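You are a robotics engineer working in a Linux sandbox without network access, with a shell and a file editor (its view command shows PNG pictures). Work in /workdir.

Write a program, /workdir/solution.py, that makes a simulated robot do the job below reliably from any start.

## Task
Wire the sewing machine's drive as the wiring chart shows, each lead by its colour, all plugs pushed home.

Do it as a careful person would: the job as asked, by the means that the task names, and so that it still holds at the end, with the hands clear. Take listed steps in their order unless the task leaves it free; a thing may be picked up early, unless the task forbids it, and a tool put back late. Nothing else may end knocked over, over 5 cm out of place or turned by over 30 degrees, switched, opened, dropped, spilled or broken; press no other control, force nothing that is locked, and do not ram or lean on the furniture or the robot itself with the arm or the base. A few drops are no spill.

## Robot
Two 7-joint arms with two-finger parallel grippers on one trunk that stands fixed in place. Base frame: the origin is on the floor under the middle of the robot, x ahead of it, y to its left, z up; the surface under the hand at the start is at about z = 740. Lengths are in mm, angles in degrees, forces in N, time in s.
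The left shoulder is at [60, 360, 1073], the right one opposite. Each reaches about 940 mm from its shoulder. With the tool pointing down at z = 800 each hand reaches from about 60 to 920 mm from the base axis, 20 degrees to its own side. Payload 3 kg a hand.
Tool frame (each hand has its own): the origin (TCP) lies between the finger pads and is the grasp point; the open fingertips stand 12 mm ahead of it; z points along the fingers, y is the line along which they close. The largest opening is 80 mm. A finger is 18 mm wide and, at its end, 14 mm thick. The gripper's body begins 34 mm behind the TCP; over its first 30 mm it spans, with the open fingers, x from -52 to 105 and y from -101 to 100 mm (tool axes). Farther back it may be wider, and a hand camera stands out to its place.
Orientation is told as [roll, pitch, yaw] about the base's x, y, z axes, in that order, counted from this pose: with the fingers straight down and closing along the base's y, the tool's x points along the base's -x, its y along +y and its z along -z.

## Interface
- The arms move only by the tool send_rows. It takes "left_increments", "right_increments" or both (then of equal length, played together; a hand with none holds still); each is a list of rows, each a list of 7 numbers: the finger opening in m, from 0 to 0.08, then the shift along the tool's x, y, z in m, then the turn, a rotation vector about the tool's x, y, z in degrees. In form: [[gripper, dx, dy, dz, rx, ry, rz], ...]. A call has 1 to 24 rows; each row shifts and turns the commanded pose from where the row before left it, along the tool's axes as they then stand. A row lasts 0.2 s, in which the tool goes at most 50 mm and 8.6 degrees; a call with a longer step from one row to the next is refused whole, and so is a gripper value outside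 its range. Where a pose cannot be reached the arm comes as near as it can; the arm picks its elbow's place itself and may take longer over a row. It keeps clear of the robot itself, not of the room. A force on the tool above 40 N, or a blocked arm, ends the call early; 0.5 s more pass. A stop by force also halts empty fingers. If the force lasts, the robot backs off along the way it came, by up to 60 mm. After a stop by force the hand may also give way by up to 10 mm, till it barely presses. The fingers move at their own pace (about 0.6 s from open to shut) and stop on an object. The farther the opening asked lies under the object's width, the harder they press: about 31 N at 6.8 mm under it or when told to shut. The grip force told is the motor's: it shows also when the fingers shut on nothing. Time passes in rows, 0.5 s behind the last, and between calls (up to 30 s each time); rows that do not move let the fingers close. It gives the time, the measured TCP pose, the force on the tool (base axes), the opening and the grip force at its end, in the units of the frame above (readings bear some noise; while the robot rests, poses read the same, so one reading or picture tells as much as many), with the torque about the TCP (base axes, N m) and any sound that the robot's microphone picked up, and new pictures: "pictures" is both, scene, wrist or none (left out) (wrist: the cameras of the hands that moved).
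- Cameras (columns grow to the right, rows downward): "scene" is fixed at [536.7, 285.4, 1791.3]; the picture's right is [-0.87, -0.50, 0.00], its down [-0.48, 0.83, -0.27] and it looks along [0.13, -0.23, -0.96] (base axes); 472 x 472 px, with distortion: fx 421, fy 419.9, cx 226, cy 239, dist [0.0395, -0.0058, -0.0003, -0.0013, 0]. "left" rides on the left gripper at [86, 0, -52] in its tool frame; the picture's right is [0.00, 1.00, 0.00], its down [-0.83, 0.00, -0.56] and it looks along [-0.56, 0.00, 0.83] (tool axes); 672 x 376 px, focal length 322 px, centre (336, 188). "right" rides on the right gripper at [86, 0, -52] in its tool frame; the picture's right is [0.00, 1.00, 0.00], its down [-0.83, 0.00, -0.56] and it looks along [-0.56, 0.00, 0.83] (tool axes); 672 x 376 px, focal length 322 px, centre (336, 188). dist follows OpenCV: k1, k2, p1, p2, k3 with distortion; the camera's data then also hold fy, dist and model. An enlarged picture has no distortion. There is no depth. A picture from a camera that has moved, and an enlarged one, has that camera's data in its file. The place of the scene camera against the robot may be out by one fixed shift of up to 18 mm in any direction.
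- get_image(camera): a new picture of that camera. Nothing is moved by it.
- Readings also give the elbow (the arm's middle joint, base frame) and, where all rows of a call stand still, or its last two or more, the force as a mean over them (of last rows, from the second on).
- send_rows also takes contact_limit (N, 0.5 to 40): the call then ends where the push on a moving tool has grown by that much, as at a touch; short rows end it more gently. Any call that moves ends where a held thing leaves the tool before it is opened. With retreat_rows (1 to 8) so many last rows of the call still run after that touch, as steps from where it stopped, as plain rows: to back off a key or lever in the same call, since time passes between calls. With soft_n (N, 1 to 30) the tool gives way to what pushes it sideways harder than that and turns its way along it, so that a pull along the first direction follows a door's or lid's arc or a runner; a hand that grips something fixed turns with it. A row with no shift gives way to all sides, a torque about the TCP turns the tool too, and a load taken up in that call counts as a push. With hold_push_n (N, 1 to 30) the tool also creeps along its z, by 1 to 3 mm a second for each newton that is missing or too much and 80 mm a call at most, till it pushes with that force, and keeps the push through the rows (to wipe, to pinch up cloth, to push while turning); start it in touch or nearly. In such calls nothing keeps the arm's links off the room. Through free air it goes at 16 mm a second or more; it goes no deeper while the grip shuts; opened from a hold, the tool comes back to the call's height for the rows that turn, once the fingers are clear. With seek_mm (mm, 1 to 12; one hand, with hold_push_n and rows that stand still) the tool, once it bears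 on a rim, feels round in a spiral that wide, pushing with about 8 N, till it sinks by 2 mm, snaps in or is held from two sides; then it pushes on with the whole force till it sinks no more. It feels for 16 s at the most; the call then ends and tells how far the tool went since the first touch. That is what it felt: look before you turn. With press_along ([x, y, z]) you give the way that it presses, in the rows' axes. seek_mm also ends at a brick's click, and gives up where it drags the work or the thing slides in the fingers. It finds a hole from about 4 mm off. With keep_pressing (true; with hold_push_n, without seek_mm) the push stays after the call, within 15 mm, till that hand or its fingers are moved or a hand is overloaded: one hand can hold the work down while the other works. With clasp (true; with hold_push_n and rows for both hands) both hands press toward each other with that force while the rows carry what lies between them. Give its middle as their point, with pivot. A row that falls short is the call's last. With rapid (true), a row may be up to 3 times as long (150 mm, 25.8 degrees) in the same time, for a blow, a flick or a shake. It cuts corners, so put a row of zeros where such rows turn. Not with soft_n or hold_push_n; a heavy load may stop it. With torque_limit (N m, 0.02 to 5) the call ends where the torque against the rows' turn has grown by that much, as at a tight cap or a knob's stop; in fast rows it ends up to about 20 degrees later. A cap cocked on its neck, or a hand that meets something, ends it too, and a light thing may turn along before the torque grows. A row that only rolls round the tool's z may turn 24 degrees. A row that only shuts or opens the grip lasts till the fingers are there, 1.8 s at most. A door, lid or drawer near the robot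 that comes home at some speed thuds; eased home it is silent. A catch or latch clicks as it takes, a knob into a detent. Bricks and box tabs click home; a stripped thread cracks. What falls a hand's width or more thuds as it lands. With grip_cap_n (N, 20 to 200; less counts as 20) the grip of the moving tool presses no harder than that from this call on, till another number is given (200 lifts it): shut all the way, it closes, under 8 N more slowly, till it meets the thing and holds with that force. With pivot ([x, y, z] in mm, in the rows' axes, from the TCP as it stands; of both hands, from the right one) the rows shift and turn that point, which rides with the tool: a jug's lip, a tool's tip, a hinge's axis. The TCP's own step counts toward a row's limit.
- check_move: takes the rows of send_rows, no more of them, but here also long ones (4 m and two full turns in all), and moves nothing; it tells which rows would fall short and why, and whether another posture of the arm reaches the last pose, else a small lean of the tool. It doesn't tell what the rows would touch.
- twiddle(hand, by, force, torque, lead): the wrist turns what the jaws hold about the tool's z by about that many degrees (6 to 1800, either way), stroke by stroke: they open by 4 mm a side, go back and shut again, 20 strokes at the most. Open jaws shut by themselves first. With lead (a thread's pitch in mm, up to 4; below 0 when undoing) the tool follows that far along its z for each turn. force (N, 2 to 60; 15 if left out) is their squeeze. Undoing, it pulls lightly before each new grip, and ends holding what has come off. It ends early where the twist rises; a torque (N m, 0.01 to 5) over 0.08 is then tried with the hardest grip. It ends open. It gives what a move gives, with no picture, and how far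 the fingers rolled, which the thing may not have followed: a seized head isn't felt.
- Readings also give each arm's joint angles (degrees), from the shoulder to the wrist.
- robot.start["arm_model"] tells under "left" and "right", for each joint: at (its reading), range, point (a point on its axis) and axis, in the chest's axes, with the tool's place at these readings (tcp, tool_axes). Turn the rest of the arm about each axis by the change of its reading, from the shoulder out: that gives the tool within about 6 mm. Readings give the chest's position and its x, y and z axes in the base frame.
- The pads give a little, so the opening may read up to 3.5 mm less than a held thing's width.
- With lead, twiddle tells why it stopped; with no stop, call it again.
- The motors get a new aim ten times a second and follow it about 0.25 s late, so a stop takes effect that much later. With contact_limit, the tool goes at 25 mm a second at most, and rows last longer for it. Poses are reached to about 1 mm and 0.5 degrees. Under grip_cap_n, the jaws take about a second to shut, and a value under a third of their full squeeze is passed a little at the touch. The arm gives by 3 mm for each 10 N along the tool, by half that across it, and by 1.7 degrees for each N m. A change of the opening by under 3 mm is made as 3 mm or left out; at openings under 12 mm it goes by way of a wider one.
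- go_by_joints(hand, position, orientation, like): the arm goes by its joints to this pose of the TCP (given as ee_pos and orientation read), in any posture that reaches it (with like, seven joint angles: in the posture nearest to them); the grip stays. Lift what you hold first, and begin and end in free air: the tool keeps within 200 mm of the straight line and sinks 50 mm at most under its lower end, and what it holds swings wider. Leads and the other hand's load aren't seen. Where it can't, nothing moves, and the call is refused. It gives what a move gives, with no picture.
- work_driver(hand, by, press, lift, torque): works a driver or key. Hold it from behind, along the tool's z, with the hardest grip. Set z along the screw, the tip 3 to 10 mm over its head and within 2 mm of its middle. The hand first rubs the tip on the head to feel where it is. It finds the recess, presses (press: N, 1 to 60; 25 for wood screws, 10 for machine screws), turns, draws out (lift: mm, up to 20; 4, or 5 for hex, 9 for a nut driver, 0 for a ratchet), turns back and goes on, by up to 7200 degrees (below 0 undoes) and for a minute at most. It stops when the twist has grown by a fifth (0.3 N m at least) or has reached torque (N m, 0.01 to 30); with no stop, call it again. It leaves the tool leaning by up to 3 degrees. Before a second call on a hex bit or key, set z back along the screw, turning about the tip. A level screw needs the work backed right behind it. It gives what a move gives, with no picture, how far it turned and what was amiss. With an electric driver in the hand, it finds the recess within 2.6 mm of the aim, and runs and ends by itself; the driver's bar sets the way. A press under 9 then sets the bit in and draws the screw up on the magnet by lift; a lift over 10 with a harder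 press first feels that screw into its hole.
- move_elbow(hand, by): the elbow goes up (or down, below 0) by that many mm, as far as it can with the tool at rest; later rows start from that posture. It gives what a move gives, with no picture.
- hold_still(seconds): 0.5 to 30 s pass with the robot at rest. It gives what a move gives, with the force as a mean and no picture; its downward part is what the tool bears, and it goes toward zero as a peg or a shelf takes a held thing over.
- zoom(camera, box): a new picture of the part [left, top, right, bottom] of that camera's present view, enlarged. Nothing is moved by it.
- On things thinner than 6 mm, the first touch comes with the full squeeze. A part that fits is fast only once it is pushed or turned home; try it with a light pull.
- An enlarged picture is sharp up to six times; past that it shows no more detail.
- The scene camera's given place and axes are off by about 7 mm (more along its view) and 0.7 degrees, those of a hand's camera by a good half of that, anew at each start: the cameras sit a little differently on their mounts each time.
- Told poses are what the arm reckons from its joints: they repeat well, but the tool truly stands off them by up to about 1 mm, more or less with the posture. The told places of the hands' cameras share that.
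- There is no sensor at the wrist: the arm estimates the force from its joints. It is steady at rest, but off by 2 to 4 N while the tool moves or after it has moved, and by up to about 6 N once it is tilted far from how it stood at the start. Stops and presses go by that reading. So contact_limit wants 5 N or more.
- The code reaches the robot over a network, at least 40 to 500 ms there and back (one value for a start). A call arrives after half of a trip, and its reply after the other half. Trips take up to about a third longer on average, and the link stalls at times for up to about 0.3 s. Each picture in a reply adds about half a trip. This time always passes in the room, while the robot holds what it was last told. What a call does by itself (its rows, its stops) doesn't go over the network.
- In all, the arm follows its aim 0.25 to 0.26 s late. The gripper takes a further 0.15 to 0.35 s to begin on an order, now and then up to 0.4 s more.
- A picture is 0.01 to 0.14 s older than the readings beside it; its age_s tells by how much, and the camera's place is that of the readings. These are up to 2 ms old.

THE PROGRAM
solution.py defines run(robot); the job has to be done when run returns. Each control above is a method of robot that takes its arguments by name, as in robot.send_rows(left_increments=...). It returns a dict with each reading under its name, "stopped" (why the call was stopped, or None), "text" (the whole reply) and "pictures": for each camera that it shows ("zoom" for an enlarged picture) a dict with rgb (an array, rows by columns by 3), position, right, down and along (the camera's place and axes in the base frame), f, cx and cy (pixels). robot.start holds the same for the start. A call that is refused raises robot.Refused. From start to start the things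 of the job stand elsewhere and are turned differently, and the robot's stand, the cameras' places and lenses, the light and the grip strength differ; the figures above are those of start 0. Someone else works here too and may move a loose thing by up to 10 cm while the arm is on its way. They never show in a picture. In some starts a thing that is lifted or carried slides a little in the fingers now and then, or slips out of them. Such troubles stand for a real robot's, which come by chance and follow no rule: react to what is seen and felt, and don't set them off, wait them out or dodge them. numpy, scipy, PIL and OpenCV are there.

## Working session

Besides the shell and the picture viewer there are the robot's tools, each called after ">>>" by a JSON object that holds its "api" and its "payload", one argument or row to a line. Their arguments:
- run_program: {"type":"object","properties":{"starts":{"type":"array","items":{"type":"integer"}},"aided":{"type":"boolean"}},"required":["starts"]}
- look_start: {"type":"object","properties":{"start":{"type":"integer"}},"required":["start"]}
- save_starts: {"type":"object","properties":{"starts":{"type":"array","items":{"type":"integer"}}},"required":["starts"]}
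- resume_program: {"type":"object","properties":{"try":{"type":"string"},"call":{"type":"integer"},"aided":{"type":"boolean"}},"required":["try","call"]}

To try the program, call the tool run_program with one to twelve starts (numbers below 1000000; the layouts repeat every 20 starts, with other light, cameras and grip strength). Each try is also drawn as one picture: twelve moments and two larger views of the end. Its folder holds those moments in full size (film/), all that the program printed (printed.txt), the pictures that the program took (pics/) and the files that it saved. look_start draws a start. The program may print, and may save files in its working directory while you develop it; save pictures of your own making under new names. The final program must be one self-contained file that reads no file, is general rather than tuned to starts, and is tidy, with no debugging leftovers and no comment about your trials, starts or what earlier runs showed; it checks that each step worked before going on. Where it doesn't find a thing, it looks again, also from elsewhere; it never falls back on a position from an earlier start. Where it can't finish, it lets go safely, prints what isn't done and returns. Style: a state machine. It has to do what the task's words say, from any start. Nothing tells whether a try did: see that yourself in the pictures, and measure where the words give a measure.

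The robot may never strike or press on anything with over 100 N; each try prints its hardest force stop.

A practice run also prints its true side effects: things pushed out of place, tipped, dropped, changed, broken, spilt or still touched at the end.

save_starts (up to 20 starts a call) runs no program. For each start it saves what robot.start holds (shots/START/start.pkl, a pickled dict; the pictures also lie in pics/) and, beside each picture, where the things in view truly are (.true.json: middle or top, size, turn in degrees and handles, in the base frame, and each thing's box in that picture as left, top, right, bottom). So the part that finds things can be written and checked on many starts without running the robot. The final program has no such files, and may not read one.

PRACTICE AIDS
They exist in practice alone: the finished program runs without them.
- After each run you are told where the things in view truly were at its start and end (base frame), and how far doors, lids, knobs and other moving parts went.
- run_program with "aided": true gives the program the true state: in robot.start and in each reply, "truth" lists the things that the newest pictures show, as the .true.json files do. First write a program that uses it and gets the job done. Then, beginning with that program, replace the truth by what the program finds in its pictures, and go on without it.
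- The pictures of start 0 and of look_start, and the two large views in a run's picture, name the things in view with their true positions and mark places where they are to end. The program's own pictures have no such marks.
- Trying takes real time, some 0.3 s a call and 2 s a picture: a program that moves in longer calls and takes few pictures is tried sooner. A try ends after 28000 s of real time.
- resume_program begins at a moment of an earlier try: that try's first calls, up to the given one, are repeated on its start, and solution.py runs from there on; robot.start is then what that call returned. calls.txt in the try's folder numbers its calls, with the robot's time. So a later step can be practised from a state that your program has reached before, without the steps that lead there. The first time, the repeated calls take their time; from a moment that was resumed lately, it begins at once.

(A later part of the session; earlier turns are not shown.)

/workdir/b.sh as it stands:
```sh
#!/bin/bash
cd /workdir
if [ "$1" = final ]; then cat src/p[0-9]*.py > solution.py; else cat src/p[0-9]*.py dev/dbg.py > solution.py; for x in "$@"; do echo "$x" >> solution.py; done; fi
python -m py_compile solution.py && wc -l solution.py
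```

>>> {"api": "run_program", "payload": {
  "starts": [20,24,32,33,21,23,25,26,27,28,22,29]
}}

```text
start 20: the program ran to its end; ended at 1207 s after 672 calls; force stops 0; side effects: none; picture: runs/030_start20/film.png
truly, at the start (base frame, mm): red lead middle [710.0, 291.0, 743.0]; red plug middle [697.0, 145.0, 749.0], turned -23.0 degrees; red plug middle [664.0, 159.0, 749.0], turned -23.0 degrees; yellow lead middle [574.0, 377.0, 744.0]; yellow plug middle [609.0, 234.0, 747.0], turned 8.0 degrees; yellow plug middle [573.0, 235.0, 747.0], turned 5.0 degrees; green lead middle [541.0, 336.0, 743.0]; green plug middle [532.0, 192.0, 747.0], turned -9.0 degrees; green plug middle [497.0, 199.0, 747.0], turned -9.0 degrees; blue lead middle [617.0, -113.0, 744.0]; blue plug middle [700.0, 0.0, 747.0], turned -24.0 degrees; blue plug middle [668.0, 28.0, 747.0], turned -28.0 degrees; black lead middle [601.0, -60.0, 744.0]; black plug middle [609.0, 80.0, 746.0], turned 6.0 degrees; black plug middle [573.0, 81.0, 746.0], turned 1.0 degrees; white lead middle [481.0, -168.0, 743.0]
truly, at the end (base frame, mm): red lead middle [600.0, 254.0, 753.0]; red plug middle [732.0, 355.0, 774.0], turned 90.0 degrees; red plug middle [732.0, 159.0, 773.0], turned 90.0 degrees; yellow lead middle [706.0, 160.0, 779.0]; yellow plug middle [732.0, 295.0, 774.0], turned 92.0 degrees; yellow plug middle [732.0, 198.0, 774.0], turned 90.0 degrees; green lead middle [623.0, 290.0, 757.0]; green plug middle [732.0, 465.0, 774.0], turned 91.0 degrees; green plug middle [732.0, 120.0, 774.0], turned 90.0 degrees; blue lead middle [601.0, -56.0, 751.0]; blue plug middle [732.0, -97.0, 774.0], turned -89.0 degrees; blue plug middle [732.0, 42.0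, 774.0], turned -89.0 degrees; black lead middle [622.0, -55.0, 760.0]; black plug middle [731.0, -197.0, 774.0], turned -92.0 degrees; black plug middle [730.0, 80.0, 774.0], turned -89.0 degrees; white lead middle [612.0, -141.0, 757.0]
END t=1206 vacant [] tries 19 troubles 2

start 24: the program ran to its end; ended at 1160 s after 622 calls; force stops 0; side effects: none; picture: runs/030_start24/film.png
truly, at the start (base frame, mm): red lead middle [614.0, 191.0, 743.0]; red plug middle [606.0, 45.0, 749.0], turned -22.0 degrees; red plug middle [572.0, 58.0, 749.0], turned -21.0 degrees; yellow lead middle [521.0, 187.0, 743.0]; yellow plug middle [468.0, 53.0, 747.0], turned -29.0 degrees; yellow plug middle [436.0, 70.0, 747.0], turned -29.0 degrees; green lead middle [421.0, 296.0, 743.0]; green plug middle [442.0, 154.0, 747.0], turned 1.0 degrees; green plug middle [406.0, 153.0, 747.0], turned 1.0 degrees; blue lead middle [514.0, -188.0, 744.0]; blue plug middle [581.0, -60.0, 747.0], turned -20.0 degrees; blue plug middle [548.0, -48.0, 747.0], turned -20.0 degrees; black lead middle [482.0, -206.0, 745.0]; black plug middle [491.0, -63.0, 746.0], turned -3.0 degrees; black plug middle [464.0, -68.0, 746.0], turned -3.0 degrees; white lead middle [425.0, -244.0, 743.0]
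truly, at the end (base frame, mm): red lead middle [536.0, 225.0, 755.0]; red plug middle [632.0, 305.0, 774.0], turned 90.0 degrees; red plug middle [632.0, 109.0, 774.0], turned 90.0 degrees; yellow lead middle [510.0, 218.0, 756.0]; yellow plug middle [632.0, 245.0, 774.0], turned 91.0 degrees; yellow plug middle [632.0, 148.0, 774.0], turned 90.0 degrees; green lead middle [526.0, 242.0, 757.0]; green plug middle [632.0, 415.0, 774.0], turned 90.0 degrees; green plug middle [632.0, 69.0, 774.0], turned 90.0 degrees; blue lead middle [493.0, -76.0, 753.0]; blue plug middle [632.0, -147.0, 774.0], turned -91.0 degrees; blue plug middle [631.0, -9.0, 774.0], turned -90.0 degrees; black lead middle [510.0, -108.0, 756.0]; black plug middle [631.0, -248.0, 774.0], turned -91.0 degrees; black plug middle [629.0, 30.0, 774.0], turned -90.0 degrees; white lead middle [510.0, -190.0, 755.0]
END t=1160 vacant [] tries 15 troubles 0

start 32: the program ran to its end; ended at 1217 s after 704 calls; force stops 0; side effects: none; picture: runs/030_start32/film.png
truly, at the start (base frame, mm): red lead middle [617.0, 180.0, 743.0]; red plug middle [668.0, 45.0, 749.0], turned 13.0 degrees; red plug middle [632.0, 37.0, 749.0], turned 13.0 degrees; yellow lead middle [617.0, 325.0, 744.0]; yellow plug middle [616.0, 181.0, 747.0], turned -8.0 degrees; yellow plug middle [580.0, 185.0, 747.0], turned -8.0 degrees; green lead middle [489.0, 352.0, 743.0]; green plug middle [534.0, 215.0, 747.0], turned 11.0 degrees; green plug middle [498.0, 208.0, 747.0], turned 11.0 degrees; blue lead middle [712.0, -171.0, 743.0]; blue plug middle [694.0, -25.0, 747.0], turned 29.0 degrees; blue plug middle [662.0, -43.0, 747.0], turned 29.0 degrees; black lead middle [541.0, -183.0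, 744.0]; black plug middle [602.0, -51.0, 746.0], turned -17.0 degrees; black plug middle [568.0, -46.0, 746.0], turned -18.0 degrees; white lead middle [517.0, -212.0, 744.0]
truly, at the end (base frame, mm): red lead middle [622.0, 204.0, 757.0]; red plug middle [731.0, 305.0, 774.0], turned 91.0 degrees; red plug middle [732.0, 109.0, 774.0], turned 90.0 degrees; yellow lead middle [592.0, 209.0, 755.0]; yellow plug middle [731.0, 246.0, 774.0], turned 89.0 degrees; yellow plug middle [732.0, 148.0, 774.0], turned 89.0 degrees; green lead middle [625.0, 243.0, 758.0]; green plug middle [732.0, 415.0, 774.0], turned 91.0 degrees; green plug middle [732.0, 70.0, 774.0], turned 89.0 degrees; blue lead middle [597.0, -57.0, 754.0]; blue plug middle [731.0, -147.0, 774.0], turned -90.0 degrees; blue plug middle [732.0, -8.0, 774.0], turned -89.0 degrees; black lead middle [617.0, -136.0, 754.0]; black plug middle [730.0, -248.0, 774.0], turned -89.0 degrees; black plug middle [730.0, 31.0, 775.0], turned -89.0 degrees; white lead middle [627.0, -158.0, 756.0]
END t=1217 vacant [] tries 17 troubles 1

start 33: the program ran to its end; ended at 1029 s after 603 calls; force stops 0; side effects: none; picture: runs/030_start33/film.png
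truly, at the start (base frame, mm): red lead middle [581.0, 114.0, 743.0]; red plug middle [607.0, -13.0, 749.0], turned 29.0 degrees; red plug middle [576.0, -31.0, 749.0], turned 29.0 degrees; yellow lead middle [545.0, 237.0, 743.0]; yellow plug middle [558.0, 91.0, 747.0], turned -1.0 degrees; yellow plug middle [522.0, 98.0, 747.0], turned -8.0 degrees; green lead middle [487.0, 294.0, 743.0]; green plug middle [470.0, 156.0, 747.0], turned -14.0 degrees; green plug middle [442.0, 155.0, 747.0], turned -18.0 degrees; blue lead middle [660.0, -369.0, 743.0]; blue plug middle [657.0, -223.0, 747.0], turned 8.0 degrees; blue plug middle [621.0, -231.0, 747.0], turned 8.0 degrees; black lead middle [567.0, -121.0, 743.0]; black plug middle [494.0, 1.0, 746.0], turned 38.0 degrees; black plug middle [466.0, -21.0, 746.0], turned 38.0 degrees; white lead middle [452.0, -306.0, 743.0]
truly, at the end (base frame, mm): red lead middle [553.0, 130.0, 754.0]; red plug middle [682.0, 205.0, 774.0], turned 90.0 degrees; red plug middle [681.0, 9.0, 774.0], turned 90.0 degrees; yellow lead middle [542.0, 95.0, 753.0]; yellow plug middle [682.0, 145.0, 774.0], turned 90.0 degrees; yellow plug middle [682.0, 48.0, 774.0], turned 90.0 degrees; green lead middle [575.0, 142.0, 759.0]; green plug middle [682.0, 315.0, 774.0], turned 91.0 degrees; green plug middle [682.0, -30.0, 774.0], turned 89.0 degrees; blue lead middle [551.0, -207.0, 753.0]; blue plug middle [682.0, -247.0, 774.0], turned -89.0 degrees; blue plug middle [682.0, -108.0, 774.0], turned -89.0 degrees; black lead middle [589.0, -214.0, 760.0]; black plug middle [680.0, -348.0, 774.0], turned -90.0 degrees; black plug middle [679.0, -69.0, 774.0], turned 90.0 degrees; white lead middle [562.0, -291.0, 756.0]
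END t=1028 vacant [] tries 15 troubles 0

start 21: the program ran to its end; ended at 1133 s after 613 calls; force stops 0; side effects: none; picture: runs/030_start21/film.png
truly, at the start (base frame, mm): red lead middle [582.0, 222.0, 748.0]; red plug middle [653.0, 98.0, 749.0], turned 21.0 degrees; red plug middle [619.0, 85.0, 749.0], turned 21.0 degrees; yellow lead middle [586.0, 392.0, 743.0]; yellow plug middle [546.0, 254.0, 747.0], turned -23.0 degrees; yellow plug middle [513.0, 268.0, 747.0], turned -23.0 degrees; green lead middle [480.0, 262.0, 743.0]; green plug middle [548.0, 134.0, 747.0], turned 14.0 degrees; green plug middle [513.0, 125.0, 747.0], turned 14.0 degrees; blue lead middle [651.0, -171.0, 743.0]; blue plug middle [642.0, -27.0, 747.0], turned 11.0 degrees; blue plug middle [607.0, -34.0, 747.0], turned 11.0 degrees; black lead middle [549.0, -153.0, 743.0]; black plug middle [564.0, -12.0, 746.0], turned 1.0 degrees; black plug middle [528.0, -12.0, 746.0], turned 1.0 degrees; white lead middle [450.0, -227.0, 743.0]
truly, at the end (base frame, mm): red lead middle [547.0, 257.0, 755.0]; red plug middle [682.0, 355.0, 774.0], turned 90.0 degrees; red plug middle [682.0, 159.0, 774.0], turned 89.0 degrees; yellow lead middle [543.0, 255.0, 755.0]; yellow plug middle [682.0, 295.0, 774.0], turned 90.0 degrees; yellow plug middle [682.0, 197.0, 774.0], turned 90.0 degrees; green lead middle [577.0, 290.0, 755.0]; green plug middle [682.0, 465.0, 774.0], turned 90.0 degrees; green plug middle [682.0, 119.0, 774.0], turned 90.0 degrees; blue lead middle [545.0, -41.0, 753.0]; blue plug middle [682.0, -97.0, 774.0], turned -90.0 degrees; blue plug middle [682.0, 42.0, 774.0], turned -90.0 degrees; black lead middle [560.0, -57.0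, 756.0]; black plug middle [681.0, -198.0, 774.0], turned -91.0 degrees; black plug middle [681.0, 80.0, 774.0], turned -90.0 degrees; white lead middle [560.0, -140.0, 757.0]
END t=1133 vacant [] tries 15 troubles 0

start 23: the program ran to its end; ended at 1158 s after 625 calls; force stops 0; side effects: none; picture: runs/030_start23/film.png
truly, at the start (base frame, mm): red lead middle [573.0, 408.0, 743.0]; red plug middle [606.0, 267.0, 749.0], turned 6.0 degrees; red plug middle [570.0, 263.0, 749.0], turned 6.0 degrees; yellow lead middle [505.0, 235.0, 743.0]; yellow plug middle [565.0, 104.0, 747.0], turned 17.0 degrees; yellow plug middle [531.0, 93.0, 747.0], turned 17.0 degrees; green lead middle [416.0, 422.0, 743.0]; green plug middle [437.0, 280.0, 747.0], turned 1.0 degrees; green plug middle [401.0, 279.0, 747.0], turned 1.0 degrees; blue lead middle [585.0, -205.0, 743.0]; blue plug middle [578.0, -59.0, 747.0], turned 19.0 degrees; blue plug middle [544.0, -71.0, 747.0], turned 19.0 degrees; black lead middle [451.0, -147.0, 744.0]; black plug middle [498.0, -8.0, 746.0], turned -14.0 degrees; black plug middle [465.0, -10.0, 746.0], turned -12.0 degrees; white lead middle [423.0, -38.0, 743.0]
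truly, at the end (base frame, mm): red lead middle [500.0, 266.0, 755.0]; red plug middle [632.0, 355.0, 774.0], turned 90.0 degrees; red plug middle [632.0, 159.0, 774.0], turned 90.0 degrees; yellow lead middle [493.0, 261.0, 754.0]; yellow plug middle [632.0, 295.0, 774.0], turned 89.0 degrees; yellow plug middle [632.0, 198.0, 774.0], turned 89.0 degrees; green lead middle [526.0, 291.0, 757.0]; green plug middle [632.0, 465.0, 774.0], turned 91.0 degrees; green plug middle [632.0, 120.0, 774.0], turned 89.0 degrees; blue lead middle [501.0, -48.0, 756.0]; blue plug middle [632.0, -97.0, 774.0], turned -90.0 degrees; blue plug middle [632.0, 41.0, 774.0], turned -89.0 degrees; black lead middle [515.0, -68.0, 754.0]; black plug middle [629.0, -198.0, 774.0], turned -90.0 degrees; black plug middle [630.0, 80.0, 774.0], turned -89.0 degrees; white lead middle [512.0, -128.0, 756.0]
END t=1158 vacant [] tries 16 troubles 0

start 25: the program ran to its end; ended at 1624 s after 866 calls; force stops 0; side effects: none; picture: runs/030_start25/film.png
truly, at the start (base frame, mm): red lead middle [556.0, 190.0, 748.0]; red plug middle [524.0, 68.0, 749.0], turned 3.0 degrees; red plug middle [488.0, 67.0, 749.0], turned 3.0 degrees; yellow lead middle [559.0, 268.0, 743.0]; yellow plug middle [599.0, 129.0, 747.0], turned 9.0 degrees; yellow plug middle [563.0, 124.0, 747.0], turned 9.0 degrees; green lead middle [482.0, 279.0, 743.0]; green plug middle [514.0, 138.0, 747.0], turned 5.0 degrees; green plug middle [478.0, 135.0, 747.0], turned 5.0 degrees; blue lead middle [563.0, -194.0, 743.0]; blue plug middle [582.0, -51.0, 747.0], turned 0.0 degrees; blue plug middle [546.0, -51.0, 747.0], turned 0.0 degrees; black lead middle [463.0, -173.0, 743.0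]; black plug middle [502.0, -36.0, 746.0], turned -9.0 degrees; black plug middle [466.0, -31.0, 746.0], turned -9.0 degrees; white lead middle [344.0, -228.0, 728.0]
truly, at the end (base frame, mm): red lead middle [510.0, 238.0, 759.0]; red plug middle [632.0, 305.0, 774.0], turned 90.0 degrees; red plug middle [632.0, 109.0, 774.0], turned 89.0 degrees; yellow lead middle [492.0, 202.0, 753.0]; yellow plug middle [631.0, 246.0, 774.0], turned 90.0 degrees; yellow plug middle [632.0, 148.0, 774.0], turned 90.0 degrees; green lead middle [527.0, 235.0, 761.0]; green plug middle [632.0, 415.0, 774.0], turned 91.0 degrees; green plug middle [632.0, 70.0, 774.0], turned 88.0 degrees; blue lead middle [496.0, -94.0, 752.0]; blue plug middle [632.0, -147.0, 774.0], turned -90.0 degrees; blue plug middle [632.0, -8.0, 774.0], turned -90.0 degrees; black lead middle [510.0, -107.0, 756.0]; black plug middle [631.0, -248.0, 774.0], turned -90.0 degrees; black plug middle [629.0, 30.0, 774.0], turned -89.0 degrees; white lead middle [511.0, -191.0, 757.0]
END t=1623 vacant [] tries 21 troubles 4

start 26: the program ran to its end; ended at 1121 s after 610 calls; force stops 0; side effects: none; picture: runs/030_start26/film.png
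truly, at the start (base frame, mm): red lead middle [640.0, 150.0, 743.0]; red plug middle [604.0, 9.0, 749.0], turned -30.0 degrees; red plug middle [573.0, 27.0, 749.0], turned -30.0 degrees; yellow lead middle [525.0, 142.0, 743.0]; yellow plug middle [498.0, 5.0, 747.0], turned -11.0 degrees; yellow plug middle [462.0, 11.0, 747.0], turned -11.0 degrees; green lead middle [381.0, 206.0, 724.0]; green plug middle [476.0, 103.0, 747.0], turned 37.0 degrees; green plug middle [447.0, 82.0, 747.0], turned 36.0 degrees; blue lead middle [641.0, -236.0, 744.0]; blue plug middle [665.0, -95.0, 747.0], turned -4.0 degrees; blue plug middle [633.0, -93.0, 747.0], turned 8.0 degrees; black lead middle [591.0, -202.0, 744.0]; black plug middle [572.0, -61.0, 746.0], turned 14.0 degrees; black plug middle [537.0, -69.0, 746.0], turned 16.0 degrees; white lead middle [472.0, -253.0, 743.0]
truly, at the end (base frame, mm): red lead middle [552.0, 168.0, 754.0]; red plug middle [682.0, 255.0, 774.0], turned 90.0 degrees; red plug middle [682.0, 59.0, 774.0], turned 90.0 degrees; yellow lead middle [543.0, 151.0, 756.0]; yellow plug middle [682.0, 195.0, 774.0], turned 90.0 degrees; yellow plug middle [682.0, 98.0, 774.0], turned 90.0 degrees; green lead middle [575.0, 185.0, 757.0]; green plug middle [682.0, 365.0, 774.0], turned 91.0 degrees; green plug middle [682.0, 20.0, 774.0], turned 90.0 degrees; blue lead middle [575.0, -183.0, 755.0]; blue plug middle [682.0, -197.0, 774.0], turned -89.0 degrees; blue plug middle [682.0, -58.0, 774.0], turned -89.0 degrees; black lead middle [570.0, -152.0, 760.0]; black plug middle [679.0, -297.0, 774.0], turned -93.0 degrees; black plug middle [681.0, -20.0, 774.0], turned -89.0 degrees; white lead middle [561.0, -241.0, 756.0]
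END t=1120 vacant [] tries 16 troubles 0

start 27: the program ran to its end; ended at 911 s after 572 calls; force stops 0; side effects: none; picture: runs/030_start27/film.png
truly, at the start (base frame, mm): red lead middle [568.0, 299.0, 743.0]; red plug middle [643.0, 176.0, 749.0], turned 24.0 degrees; red plug middle [610.0, 162.0, 749.0], turned 24.0 degrees; yellow lead middle [479.0, 117.0, 743.0]; yellow plug middle [531.0, -15.0, 747.0], turned 15.0 degrees; yellow plug middle [496.0, -24.0, 747.0], turned 15.0 degrees; green lead middle [441.0, 192.0, 743.0]; green plug middle [478.0, 52.0, 747.0], turned 8.0 degrees; green plug middle [442.0, 48.0, 747.0], turned 8.0 degrees; blue lead middle [589.0, -180.0, 743.0]; blue plug middle [627.0, -40.0, 747.0], turned -8.0 degrees; blue plug middle [592.0, -35.0, 747.0], turned -8.0 degrees; black lead middle [494.0, -291.0, 744.0]; black plug middle [551.0, -160.0, 746.0], turned -18.0 degrees; black plug middle [515.0, -150.0, 746.0], turned -15.0 degrees; white lead middle [446.0, -239.0, 744.0]
truly, at the end (base frame, mm): red lead middle [549.0, 168.0, 753.0]; red plug middle [681.0, 255.0, 774.0], turned 90.0 degrees; red plug middle [682.0, 59.0, 774.0], turned 90.0 degrees; yellow lead middle [546.0, 168.0, 753.0]; yellow plug middle [682.0, 195.0, 774.0], turned 90.0 degrees; yellow plug middle [681.0, 98.0, 774.0], turned 89.0 degrees; green lead middle [574.0, 192.0, 757.0]; green plug middle [682.0, 365.0, 774.0], turned 92.0 degrees; green plug middle [682.0, 20.0, 774.0], turned 89.0 degrees; blue lead middle [548.0, -151.0, 752.0]; blue plug middle [681.0, -197.0, 774.0], turned -88.0 degrees; blue plug middle [682.0, -58.0, 774.0], turned -90.0 degrees; black lead middle [596.0, -195.0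, 759.0]; black plug middle [681.0, -298.0, 774.0], turned -89.0 degrees; black plug middle [681.0, -20.0, 774.0], turned -89.0 degrees; white lead middle [618.0, -224.0, 766.0]
END t=911 vacant [] tries 14 troubles 0

start 28: the program ran to its end; ended at 1167 s after 613 calls; force stops 0; side effects: none; picture: runs/030_start28/film.png
truly, at the start (base frame, mm): red lead middle [584.0, 324.0, 743.0]; red plug middle [641.0, 192.0, 749.0], turned 16.0 degrees; red plug middle [606.0, 182.0, 749.0], turned 16.0 degrees; yellow lead middle [502.0, 116.0, 743.0]; yellow plug middle [512.0, -24.0, 747.0], turned 5.0 degrees; yellow plug middle [476.0, -28.0, 747.0], turned 5.0 degrees; green lead middle [426.0, 252.0, 743.0]; green plug middle [467.0, 114.0, 747.0], turned 9.0 degrees; green plug middle [432.0, 108.0, 747.0], turned 9.0 degrees; blue lead middle [662.0, -178.0, 743.0]; blue plug middle [639.0, -34.0, 747.0], turned 34.0 degrees; blue plug middle [610.0, -53.0, 747.0], turned 34.0 degrees; black lead middle [585.0, -295.0, 743.0]; black plug middle [539.0, -160.0, 746.0], turned 26.0 degrees; black plug middle [507.0, -176.0, 746.0], turned 26.0 degrees; white lead middle [463.0, -247.0, 743.0]
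truly, at the end (base frame, mm): red lead middle [549.0, 161.0, 752.0]; red plug middle [682.0, 255.0, 774.0], turned 90.0 degrees; red plug middle [682.0, 59.0, 774.0], turned 90.0 degrees; yellow lead middle [546.0, 175.0, 756.0]; yellow plug middle [682.0, 195.0, 774.0], turned 90.0 degrees; yellow plug middle [682.0, 98.0, 775.0], turned 89.0 degrees; green lead middle [575.0, 191.0, 758.0]; green plug middle [682.0, 365.0, 774.0], turned 91.0 degrees; green plug middle [682.0, 19.0, 773.0], turned 90.0 degrees; blue lead middle [545.0, -120.0, 753.0]; blue plug middle [682.0, -197.0, 774.0], turned -89.0 degrees; blue plug middle [682.0, -59.0, 774.0], turned -89.0 degrees; black lead middle [560.0, -158.0, 755.0]; black plug middle [681.0, -298.0, 773.0], turned -91.0 degrees; black plug middle [681.0, -20.0, 773.0], turned -90.0 degrees; white lead middle [562.0, -241.0, 755.0]
END t=1166 vacant [] tries 16 troubles 2

start 22: the program ran to its end; ended at 1085 s after 623 calls; force stops 0; side effects: none; picture: runs/030_start22/film.png
truly, at the start (base frame, mm): red lead middle [691.0, 337.0, 743.0]; red plug middle [681.0, 193.0, 749.0], turned -11.0 degrees; red plug middle [645.0, 200.0, 749.0], turned -11.0 degrees; yellow lead middle [527.0, 310.0, 743.0]; yellow plug middle [573.0, 182.0, 747.0], turned 2.0 degrees; yellow plug middle [544.0, 162.0, 747.0], turned 20.0 degrees; green lead middle [501.0, 427.0, 745.0]; green plug middle [515.0, 290.0, 747.0], turned -2.0 degrees; green plug middle [488.0, 278.0, 747.0], turned 1.0 degrees; blue lead middle [631.0, -159.0, 743.0]; blue plug middle [666.0, -19.0, 747.0], turned -7.0 degrees; blue plug middle [631.0, -14.0, 747.0], turned -7.0 degrees; black lead middle [573.0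, -32.0, 743.0]; black plug middle [662.0, 79.0, 746.0], turned -28.0 degrees; black plug middle [631.0, 97.0, 746.0], turned -34.0 degrees; white lead middle [526.0, -119.0, 744.0]
truly, at the end (base frame, mm): red lead middle [604.0, 303.0, 754.0]; red plug middle [732.0, 405.0, 774.0], turned 90.0 degrees; red plug middle [732.0, 209.0, 774.0], turned 90.0 degrees; yellow lead middle [592.0, 304.0, 755.0]; yellow plug middle [732.0, 345.0, 774.0], turned 90.0 degrees; yellow plug middle [732.0, 247.0, 774.0], turned 90.0 degrees; green lead middle [624.0, 342.0, 760.0]; green plug middle [732.0, 514.0, 774.0], turned 92.0 degrees; green plug middle [732.0, 169.0, 775.0], turned 90.0 degrees; blue lead middle [595.0, 7.0, 752.0]; blue plug middle [731.0, -47.0, 774.0], turned -89.0 degrees; blue plug middle [732.0, 92.0, 773.0], turned -90.0 degrees; black lead middle [609.0, -7.0, 756.0]; black plug middle [731.0, -148.0, 774.0], turned -91.0 degrees; black plug middle [730.0, 130.0, 774.0], turned -89.0 degrees; white lead middle [611.0, -91.0, 757.0]
END t=1085 vacant [] tries 16 troubles 1

start 29: the program ran to its end; ended at 1171 s after 634 calls; force stops 0; side effects: none; picture: runs/030_start29/film.png
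truly, at the start (base frame, mm): red lead middle [647.0, 232.0, 743.0]; red plug middle [633.0, 88.0, 749.0], turned -13.0 degrees; red plug middle [597.0, 97.0, 749.0], turned -13.0 degrees; yellow lead middle [544.0, 229.0, 743.0]; yellow plug middle [553.0, 85.0, 747.0], turned -4.0 degrees; yellow plug middle [517.0, 88.0, 747.0], turned -4.0 degrees; green lead middle [430.0, 185.0, 743.0]; green plug middle [472.0, 47.0, 747.0], turned 9.0 degrees; green plug middle [436.0, 41.0, 747.0], turned 9.0 degrees; blue lead middle [561.0, -273.0, 743.0]; blue plug middle [653.0, -162.0, 747.0], turned -32.0 degrees; blue plug middle [622.0, -143.0, 747.0], turned -32.0 degrees; black lead middle [636.0, -193.0, 747.0]; black plug middle [601.0, -60.0, 746.0], turned 19.0 degrees; black plug middle [568.0, -71.0, 746.0], turned 19.0 degrees; white lead middle [401.0, -186.0, 736.0]
truly, at the end (base frame, mm): red lead middle [552.0, 173.0, 754.0]; red plug middle [682.0, 255.0, 774.0], turned 90.0 degrees; red plug middle [682.0, 59.0, 774.0], turned 89.0 degrees; yellow lead middle [542.0, 147.0, 756.0]; yellow plug middle [682.0, 195.0, 774.0], turned 90.0 degrees; yellow plug middle [682.0, 98.0, 774.0], turned 89.0 degrees; green lead middle [573.0, 190.0, 757.0]; green plug middle [682.0, 365.0, 774.0], turned 91.0 degrees; green plug middle [682.0, 20.0, 774.0], turned 88.0 degrees; blue lead middle [544.0, -130.0, 753.0]; blue plug middle [682.0, -197.0, 774.0], turned -90.0 degrees; blue plug middle [682.0, -58.0, 774.0], turned -90.0 degrees; black lead middle [560.0, -173.0, 758.0]; black plug middle [680.0, -297.0, 774.0], turned -91.0 degrees; black plug middle [681.0, -19.0, 774.0], turned -90.0 degrees; white lead middle [561.0, -241.0, 756.0]
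END t=1171 vacant [] tries 17 troubles 1
```

```bash
cd /workdir && cat dev/s && dev/s '030_start2[45]' 200
```

```text
#!/bin/bash
python /workdir/dev/s.py "$1" | sed -E 's/( !!c[0-9]+ rise: HELD( <[^>]*>)?){3,}/ RISE-HELD…/; s/ \|E n1 [0-9.]+ \|P n[0-9] [0-9.]+(\([^)]*\))? snap/ ok/; s/the (left|right) hand has no free way to/NOWAY/g; s/( REF){2,}/ REF…/' | cut -c1-${2:-190}
== 030_start24
F 642 Y 51
22 c13 white d227 y-152 100°  op19 c0.3 lamp |w11.5 |h9.0 ok
98 c53 black d153 y-114 87°  op19 RUN-46 c5.4 lifter |w11.5 |h9.7 |E n1 2.8 |P n15 19.2(0.2,2.1) |behind -39.7(0.3,7.4) snap
201 c117 blue d98 y-103 68°  op23 c2.4 None |w16.3 |to d157 y-96 68° c2.3
243 c140 blue d64 y-113 70°  sk-30 op39 c5.3 panel |w16.3 |h10.1 ok
343 c193 green d202 y106 -89°  op23 c2.1 treadle |w16.3 |h10.3 ok
422 c233 red d71 y9 -109° BODY sk68 op60 c7.0 None |w30.0 |to d102 y101 -27° c7.8
469 c256 red d39 y6 -101° BODY sk120 ln22 op60 c7.7 None |w39.6 |to d115 y3 19° c3.1
513 c279 red d109 y15 -115°  sk30 op40 c2.7 power <c288 left the tool> |w17.3 |h7.1 ok
593 c320 yellow d175 y4 -120°  ln26 op23 RUN22 c4.9 encoder |w16.3 |h9.5 ok
679 c364 blue d153 y-89 76°  op25 c0.7 5 |w16.3 |h10.6 ok
754 c405 green d239 y122 -81°  op25 c0.4 3 |w16.3 |h11.0 ok
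837 c449 black d184 y-154 74°  op19 c0.3 4 |w11.8 |h10.5 ok
914 c489 red d105 y133 -86°  sk-8 op36 c3.6 2 |w16.6 REF… |h10.6 ok
997 c536 white d273 y-221 70°  op19 c0.3 6 |w12.0 |h8.6 ok
1078 c578 yellow d178 y23 -64°  op25 c0.4 1 |w16.3 |h9.7 ok |gaps tre:0.0 pow:-1.0 enc:-1.5 3:0.0 2:-1.0 1:-1.0 |gaps lam:-3.0 lif:0.0 pan:-2.0 5:0.5 4:1.0 6:-3.5
== 030_start25
F 644 Y 51
22 c13 white d228 y-162 60°  op19 c0.3 lamp |w12.2 |h8.3 ok
101 c53 black d144 y-86 81°  op19 c0.3 lifter |w11.6 |h8.8 ok
172 c91 blue d100 y-103 90°  op39 c4.8 None |w16.3 |to d162 y-202 90° c4.4
220 c114 blue d64 y-103 92° BODY sk-60 ln22 op60 c6.2 None |w16.3 |to d135 y-107 92° c1.8
265 c137 blue d136 y-93 98°  op25 c0.4 panel |w16.7 |h8.9 ok
363 c190 green d130 y90 -85°  op23 RUN22 c3.4 treadle !!c201 take: met green plug
400 c209 green d130 y90 -85°  op23 c4.3 treadle |w16.7 |h11.1 ok
475 c247 red d118 y23 -84°  op24 c0.4 power |w17.0 |h9.6 ok
549 c285 yellow d80 y76 -86° BODY sk52 ln22 op54 c6.0 None |w16.3 |to d173 y68 -86° c3.3
596 c308 yellow d43 y81 -83° BODY sk68 ln22 op60 c7.0 None |w30.3 |to d130 y65 -15° c2.2
641 c331 yellow d122 y58 -88°  op25 c0.4 encoder |w16.3 |h11.1 |E n2 12.4 snap |P n2 12.5 snap
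723 c372 black d183 y-123 82°  op19 c0.3 4 |w11.6 |h9.2 ok
801 c414 yellow d159 y97 -85°  sk-15 op47 c1.9 1 |w16.7 |h11.3 ok
884 c457 blue d177 y-177 95°  op25 c1.1 5 |w16.3 |h9.3 ok
964 c500 green d185 y138 -51°  sk-30 op39 c2.3 3 |w16.3 <c511 left the tool> !!c522 carry: the green plug has slipped
1023 c531 green d199 y120 -81°  sk-38 op43 c2.8 3 <c539 left the tool> |w16.3 |h14.7 ok
1112 c576 white d259 y-145 84°  op19 c4.6 6 |w11.9 dz2.5 |h7.9 ok
1193 c618 red d164 y141 -53°  op24 RUN-24 c7.5 2 |w17.0 dz5.5 !!c637 carry: HELD |UNHOOK c648 z172
1273 c661 red d162 y128 -53°  sk-8 op26 RUN-46 c7.8 2 !!c665 approach: the red moved
1296 c672 red d161 y128 -55°  sk-8 op26 RUN-24 c8.3 2 |w17.0 dz2.9 |h0.7 take_back |to d187 y104 -55° c1.2
1386 c717 red d183 y104 -57°  sk-30 op40 c2.3 2 |w17.0 REF |h15.1 |E n2 9.8 |P n6 13.9 snap |gaps tre:0.5 pow:0.0 enc:-0.5(+1.5) 1:-1.0(+2.0) 3:0.0 2:-1.5 |behind -40.8(-0.9,5.) |gaps tre:0.0 pow:1.0(
```

```bash
cd /workdir && ls runs/030_start24 | head -80; ls runs/030_start24/film; cat runs/030_start24/printed.txt
```

```text
001_survey.pkl
002_survey.pkl
003_survey.pkl
004_survey.pkl
005_look.pkl
006_approach.pkl
007_look.pkl
008_approach.pkl
009_look.pkl
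010_approach.pkl
011_look.pkl
012_approach.pkl
013_look.pkl
014_survey.pkl
015_survey.pkl
016_survey.pkl
017_survey.pkl
018_look.pkl
019_approach.pkl
020_look.pkl
021_approach.pkl
022_look.pkl
023_approach.pkl
024_look.pkl
025_approach.pkl
026_look.pkl
027_approach.pkl
028_look.pkl
029_look.pkl
030_approach.pkl
031_look.pkl
032_look.pkl
033_approach.pkl
034_look.pkl
035_look.pkl
036_approach.pkl
037_look.pkl
038_look.pkl
039_approach.pkl
040_look.pkl
041_look.pkl
042_approach.pkl
043_look.pkl
044_approach.pkl
045_check.pkl
046_check.pkl
calls.txt
film
film.png
log.txt
model.pk
pics
printed.txt
solution.py
00_0s.png
01_39s.png
02_84s.png
03_125s.png
04_180s.png
05_257s.png
06_369s.png
07_512s.png
08_725s.png
09_848s.png
10_995s.png
11_1160s.png
END t=1160 vacant [] tries 15 troubles 0
```

```bash
cd /workdir && dev/s '030_start2[36]' 200; cat dev/mkres.py; cat dev/l.sh
```

```text
== 030_start23
F 646 Y 99
22 c13 white d191 y2 83°  sk-8 op21 c1.1 lamp |w11.8 |h8.4 ok
99 c50 black d146 y-107 77°  op19 c1.3 lifter |w11.8 |h9.8 ok
167 c87 blue d99 y-172 111°  sk-45 op43 c5.7 None |w29.6 |to d157 y-208 66° c1.7
211 c110 blue d65 y-160 107° BODY sk-142 op48 c5.5 None <c119 left the tool> |w16.3 |to d118 y-172 -73° c2.2
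255 c134 blue d116 y-175 112°  sk-22 op35 c2.6 panel |w16.3 |h13.6 ok
352 c190 green d209 y182 -88°  op23 c3.3 treadle |w16.3 |h8.6 ok
425 c229 red d76 y165 -88° BODY sk52 op60 c6.0 None |w30.0 SHORT |to d223 y109 -35° c4.9
475 c255 red d36 y159 -57°  sk38 op40 c2.9 power |w16.7 |h6.4 ok
549 c295 yellow d115 y-7 -73°  op23 c2.3 None |w16.3 |to d154 y-13 -88° c1.7
589 c318 yellow d81 y4 -72°  sk22 op35 c1.9 encoder |w16.3 |h9.8 ok
671 c360 blue d169 y-169 102°  op25 c0.4 5 |w16.3 |h11.5 ok
752 c404 green d246 y185 -85°  op25 c2.8 3 |w16.0 dz3.4 |h9.5 ok
843 c450 black d184 y-140 70°  op19 c0.3 4 |w11.4 |h10.6 ok
921 c492 red d218 y106 -83°  op24 c0.4 2 |w16.7 |h7.1 ok
1003 c538 white d218 y2 100°  op19 c0.3 6 |w11.4 |h8.4 ok
1077 c578 yellow d167 y47 -75°  op25 c0.4 1 |w16.3 |h8.2 ok |gaps tre:0.5 pow:-2.0 enc:-1.5 3:-2.0(-1.5) 2:-2.0 1:-2.0 |gaps lam:-1.5 lif:1.0 pan:-1.5 5:-1.5 4:0.0 6:-4.0
== 030_start26
F 694 Y 1
22 c14 white d218 y-111 95°  op19 c0.3 lamp |w11.4 |h7.4 ok
95 c51 black d123 y-61 103°  sk-8 op21 c1.3 lifter |w11.8 |h8.2 ok
166 c89 blue d63 y-92 86° BODY sk-52 op54 c5.9 None |w29.5 |to d223 y-97 34° c4.1
214 c113 blue d28 y-74 84° BODY sk-98 op66 c10.4 None |w49.6 |to d98 y-72 -14° c3.8
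259 c137 blue d86 y-76 91°  sk-38 op43 c2.9 panel <c146 left the tool> |w15.9 |h15.4 ok
354 c191 green d220 y104 -53°  op23 c2.5 treadle |w16.2 |h9.7 ok
429 c231 red d121 y27 -118°  sk45 op48 c4.5 None |w29.5 |to d146 y49 -73° c0.7
469 c254 red d90 y9 -121° BODY sk172 ln22 op30 c3.8 None |w16.7 |to d119 y-10 59° c2.2
508 c277 red d117 y-5 -121°  sk30 op36 c2.3 power <c286 left the tool> |w16.8 |h9.1 ok
584 c317 yellow d196 y6 -100°  op23 c1.9 encoder |w16.2 |h9.1 ok
661 c358 black d152 y-122 98°  op19 c0.3 4 |w11.7 |h8.5 ok
734 c399 green d248 y82 -81°  op25 c0.5 3 |w16.2 |h8.8 ok
811 c440 white d248 y-163 81°  op19 c0.3 6 |w11.4 |h8.4 ok
888 c482 yellow d208 y83 -88°  op25 c0.4 1 |w16.2 |h9.9 ok
965 c524 blue d170 y-78 137°  op25 c0.4 5 |w16.2 |h7.7 ok
1040 c565 red d123 y171 -84°  sk8 op36 c3.5 2 |w16.5 |h10.3 ok |gaps tre:-0.5 pow:-1.5 enc:-2.0 3:-1.0 1:-1.5 2:-1.5 |gaps lam:-2.5 lif:0.5 pan:-2.0(-1.5) 4:0.0 6:-4.0 5:-1.0
# usage: mkres.py RUN CALL bodyfile : builds solution.py that resumes with the job's state; bodyfile defines go(j)
import sys,re,pickle,glob,os,subprocess,numpy as np
run,call,body=sys.argv[1],int(sys.argv[2]),open(sys.argv[3]).read()
d='/workdir/runs/'+run
m=pickle.load(open(d+'/model.pk' if os.path.exists(d+'/model.pk') else '/workdir/shots/%s/start.pkl'%run.split('start')[1],'rb'))
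model={k:m[k] for k in ('arm_model','chest position')}
sockets={};mounts={};seated={};hand='right'
for l in open(d+'/log.txt'):
    w=l.split()
    if len(w)<3 or not w[1].startswith('c'): continue
    if int(w[1][1:])>call: break
    if w[2]=='STATE': hand=w[4]
    if w[2]=='pic':
        p=pickle.load(open(d+'/'+w[3]+'.pkl','rb'))
        if p['sockets']: sockets[p['hand']]={k:v.tolist() for k,v in p['sockets'].items()}; mounts[p['hand']]=p['mount'].tolist()
        seated={k:v.tolist() for k,v in p['seated'].items()}; sock=p['socket']
    if w[2]=='NOTE' and w[3]=='push_home': seated[sock]=sockets[hand][sock]
subprocess.run(['/workdir/b.sh'])
open('/workdir/solution.py','a').write(f'''
{body}
def run(robot):
    r = _Robot(robot); r.start = dict(robot.start, **{model!r})
    j = _job[0] = Job(r)
    if {hand!r} == 'left': j.hand, j.other = j.other, j.hand
    for h in j.hand, j.other:
        if h.name in {sockets!r}:
            j.sockets[h] = {{k: np.array(v) for k, v in {sockets!r}[h.name].items()}}; h.mount = np.array({mounts!r}[h.name])
        h.opening = 0 if r.start[h.name + '_finger_force'] > 15 else h.width
    j.bench = j.hand.bench = j.other.bench = Bench(np.mean([j.sockets[j.hand][n] for n in '123456'], 0))
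    j.bench.seated = {{k: np.array(v) for k, v in {seated!r}.items()}}
    try: go(j)
    except Exception: log(traceback.format_exc()); builtins.print(traceback.format_exc()[-300:])
def run_from(j, state):
    j.survey, first = state, j.survey
    def once():
        j.survey = first; return state()
    once.__name__ = state.__name__; j.survey = once; j.run()
    builtins.print('END t=%d' % _T[0], 'vacant', [n for c in CHART for n in j.vacant(c)], 'troubles', j.troubles)
def until(j, state, colour):
    look = j.look
    def look2():
        return look() if j.vacant(colour) and j.hand in [h for h in (j.hand, j.other) if colour in j.leads(h)] else None
    look2.__name__ = 'look'; j.look = look2; run_from(j, state)
def spy(j, target, place):
    o = j.other; d = target - place
    yaw = np.degrees(np.arctan2(d[1], d[0])); lean = np.degrees(np.arctan2(np.hypot(d[0], d[1]), -d[2])) - 34
    o.aim_camera(place, yaw, lean); return o.look()
''')
#!/bin/bash
awk -v a=$2 -v b=$3 '{n=substr($2,2)+0; if (n>=a && n<=b) print}' /workdir/runs/$1/log.txt | grep -v -E "plugs |pic " | sed -E "$( [ -z "$4" ] && echo 's/J \[[^]]*\]//;') s/ +/ /g; s/\{'contact_limit': ([0-9]+)\}/L\1/; s/, / /g; s/send //; s/stopped in row/row/; s/\((left|right)\)//; s/^ ?[0-9.]+ //" | cut -c1-220
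```

```bash
cd /workdir && dev/s '030_start*' 260 | grep -E '^==|!!|UNHOOK|SHED|limit|behind|topple|thud|pop|take_back|gaps'
```

```text
== 030_start20
1033 c576 red d154 y140 -78°  op24 RUN-46 c7.8 2 !!c579 approach: the red moved
1054 c586 red d154 y140 -83°  sk-8 op30 RUN-46 c8.1 2 !!c589 approach: the red moved
1121 c620 red d114 y208 -65°  sk8 op26 c1.4 2 |w16.9 |h10.8 |E n1 5.5 |P n12 13.2 snap |gaps tre:0.5 pow:-1.5 enc:-1.5 3:0.0 1:-0.5 2:-1.0 |gaps lam:-4.0 lif:-1.5 pan:-2.5 5:-2.0 4:-3.0 6:-4.0
== 030_start21
1050 c567 green d188 y52 -83°  op25 c0.4 3 |w16.4 |h10.2 ok |gaps tre:0.0 pow:-1.5 enc:-1.5 1:-0.5 2:-2.0 3:-0.5 |gaps lam:-1.5(-2.0) lif:1.0 pan:-2.0 4:0.0 5:-2.0 6:-4.0
== 030_start22
517 c299 yellow d168 y26 -90°  op25 RUN22 c2.1 encoder !!c309 take: met yellow plug
998 c575 green d253 y136 -98°  sk-30 op39 c2.3 3 |w16.4 |h12.4 ok |gaps tre:-1.0 pow:-2.5 enc:-3.0 2:-2.0 1:-2.0 3:-2.0 |gaps lam:-2.0 lif:-0.5 pan:0.0 4:0.5 5:-1.0 6:-4.0
== 030_start23
1077 c578 yellow d167 y47 -75°  op25 c0.4 1 |w16.3 |h8.2 ok |gaps tre:0.5 pow:-2.0 enc:-1.5 3:-2.0(-1.5) 2:-2.0 1:-2.0 |gaps lam:-1.5 lif:1.0 pan:-1.5 5:-1.5 4:0.0 6:-4.0
== 030_start24
98 c53 black d153 y-114 87°  op19 RUN-46 c5.4 lifter |w11.5 |h9.7 |E n1 2.8 |P n15 19.2(0.2,2.1) |behind -39.7(0.3,7.4) snap
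1078 c578 yellow d178 y23 -64°  op25 c0.4 1 |w16.3 |h9.7 ok |gaps tre:0.0 pow:-1.0 enc:-1.5 3:0.0 2:-1.0 1:-1.0 |gaps lam:-3.0 lif:0.0 pan:-2.0 5:0.5 4:1.0 6:-3.5
== 030_start25
363 c190 green d130 y90 -85°  op23 RUN22 c3.4 treadle !!c201 take: met green plug
964 c500 green d185 y138 -51°  sk-30 op39 c2.3 3 |w16.3 <c511 left the tool> !!c522 carry: the green plug has slipped
1193 c618 red d164 y141 -53°  op24 RUN-24 c7.5 2 |w17.0 dz5.5 !!c637 carry: HELD |UNHOOK c648 z172
1273 c661 red d162 y128 -53°  sk-8 op26 RUN-46 c7.8 2 !!c665 approach: the red moved
1296 c672 red d161 y128 -55°  sk-8 op26 RUN-24 c8.3 2 |w17.0 dz2.9 |h0.7 take_back |to d187 y104 -55° c1.2
1386 c717 red d183 y104 -57°  sk-30 op40 c2.3 2 |w17.0 REF |h15.1 |E n2 9.8 |P n6 13.9 snap |gaps tre:0.5 pow:0.0 enc:-0.5(+1.5) 1:-1.0(+2.0) 3:0.0 2:-1.5 |behind -40.8(-0.9,5.) |gaps tre:0.0 pow:1.0(+2.0) enc:-1.5 1:-1.5(+1.5) 3:-0.5 2:-1.5 |behind -40.7(-0.1
== 030_start26
1040 c565 red d123 y171 -84°  sk8 op36 c3.5 2 |w16.5 |h10.3 ok |gaps tre:-0.5 pow:-1.5 enc:-2.0 3:-1.0 1:-1.5 2:-1.5 |gaps lam:-2.5 lif:0.5 pan:-2.0(-1.5) 4:0.0 6:-4.0 5:-1.0
== 030_start27
841 c527 green d258 y29 -156°  op25 c0.4 3 |w16.2 |h10.8 ok |gaps tre:0.5 pow:-0.5 enc:-2.0 2:-0.5 1:-0.5 3:-0.5 |gaps lam:-2.0 lif:0.5 pan:1.0 4:-1.0 5:-0.5 6:-3.5
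== 030_start28
 !!c10 survey: the socket panel is not seen
974 c515 white d253 y-99 96°  op19 RUN-24 c2.7 6 !!c518 approach: the white moved
1077 c568 yellow d205 y30 -75°  op25 c0.4 1 |w16.4 |h10.1 |E n2 9.4(1.5,2.5) |P n7 12.9(1.1,2.2) snap |gaps tre:2.5 pow:1.5 enc:-0.5 2:2.0 3:1.5 1:0.5 |gaps lam:-1.0 lif:1.0 pan:-1.5 5:0.0 4:1.0 6:-3.0
== 030_start29
383 c210 red d98 y98 -99°  sk30 op36 c5.9 None !!c219 take: met red plug
1080 c586 red d218 y197 -119°  op24 RUN-24 c5.0 2 |w16.9 |h8.2 ok |gaps tre:0.0 pow:-2.0 enc:-1.5 1:-1.0 3:-0.5 2:-0.5 |gaps lam:-1.5 lif:1.0 pan:-2.0 6:-0.5 5:-1.0 4:-0.5
== 030_start32
515 c288 yellow d148 y139 -103°  sk-45 op47 c6.7 encoder !!c292 approach: the yellow moved
845 c474 yellow d197 y131 -79°  op25 RUN-24 c6.2 1 |w16.3 |h13.6 |E n1 2.3 |P n17 8.1(-0.5,-1.5) |behind -39.6(-0.1,6.5) snap
941 c540 black d170 y-48 135°  op19 RUN-24 c5.1 4 |w12.2 |h0.2 take_back |to d200 y-54 135° c1.4
1094 c624 red d133 y-46 -74°  sk15 op32 c1.7 2 |w17.0 |h7.7 ok |gaps tre:-0.5 pow:-0.5 enc:-0.5 3:-0.5 1:-1.0 2:-1.5 |gaps lam:-2.5 lif:0.5 pan:0.0 6:-1.0(+2.0) 5:-1.0 4:-1.0 |behind -41.1(0.8,5.3) |gaps lam:-2.0 lif:1.0 pan:0.5 6:-3.5 5:-0.5 4:-1.0
== 030_start33
956 c557 red d126 y158 -46°  op24 c0.4 2 |w16.3 |h8.1 ok |gaps tre:0.5 pow:-1.5 enc:-1.5 1:-1.5 3:-0.5 2:-0.5 |gaps lam:-3.5 lif:0.0 pan:-2.5 5:-1.0 4:1.0 6:-4.0
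```

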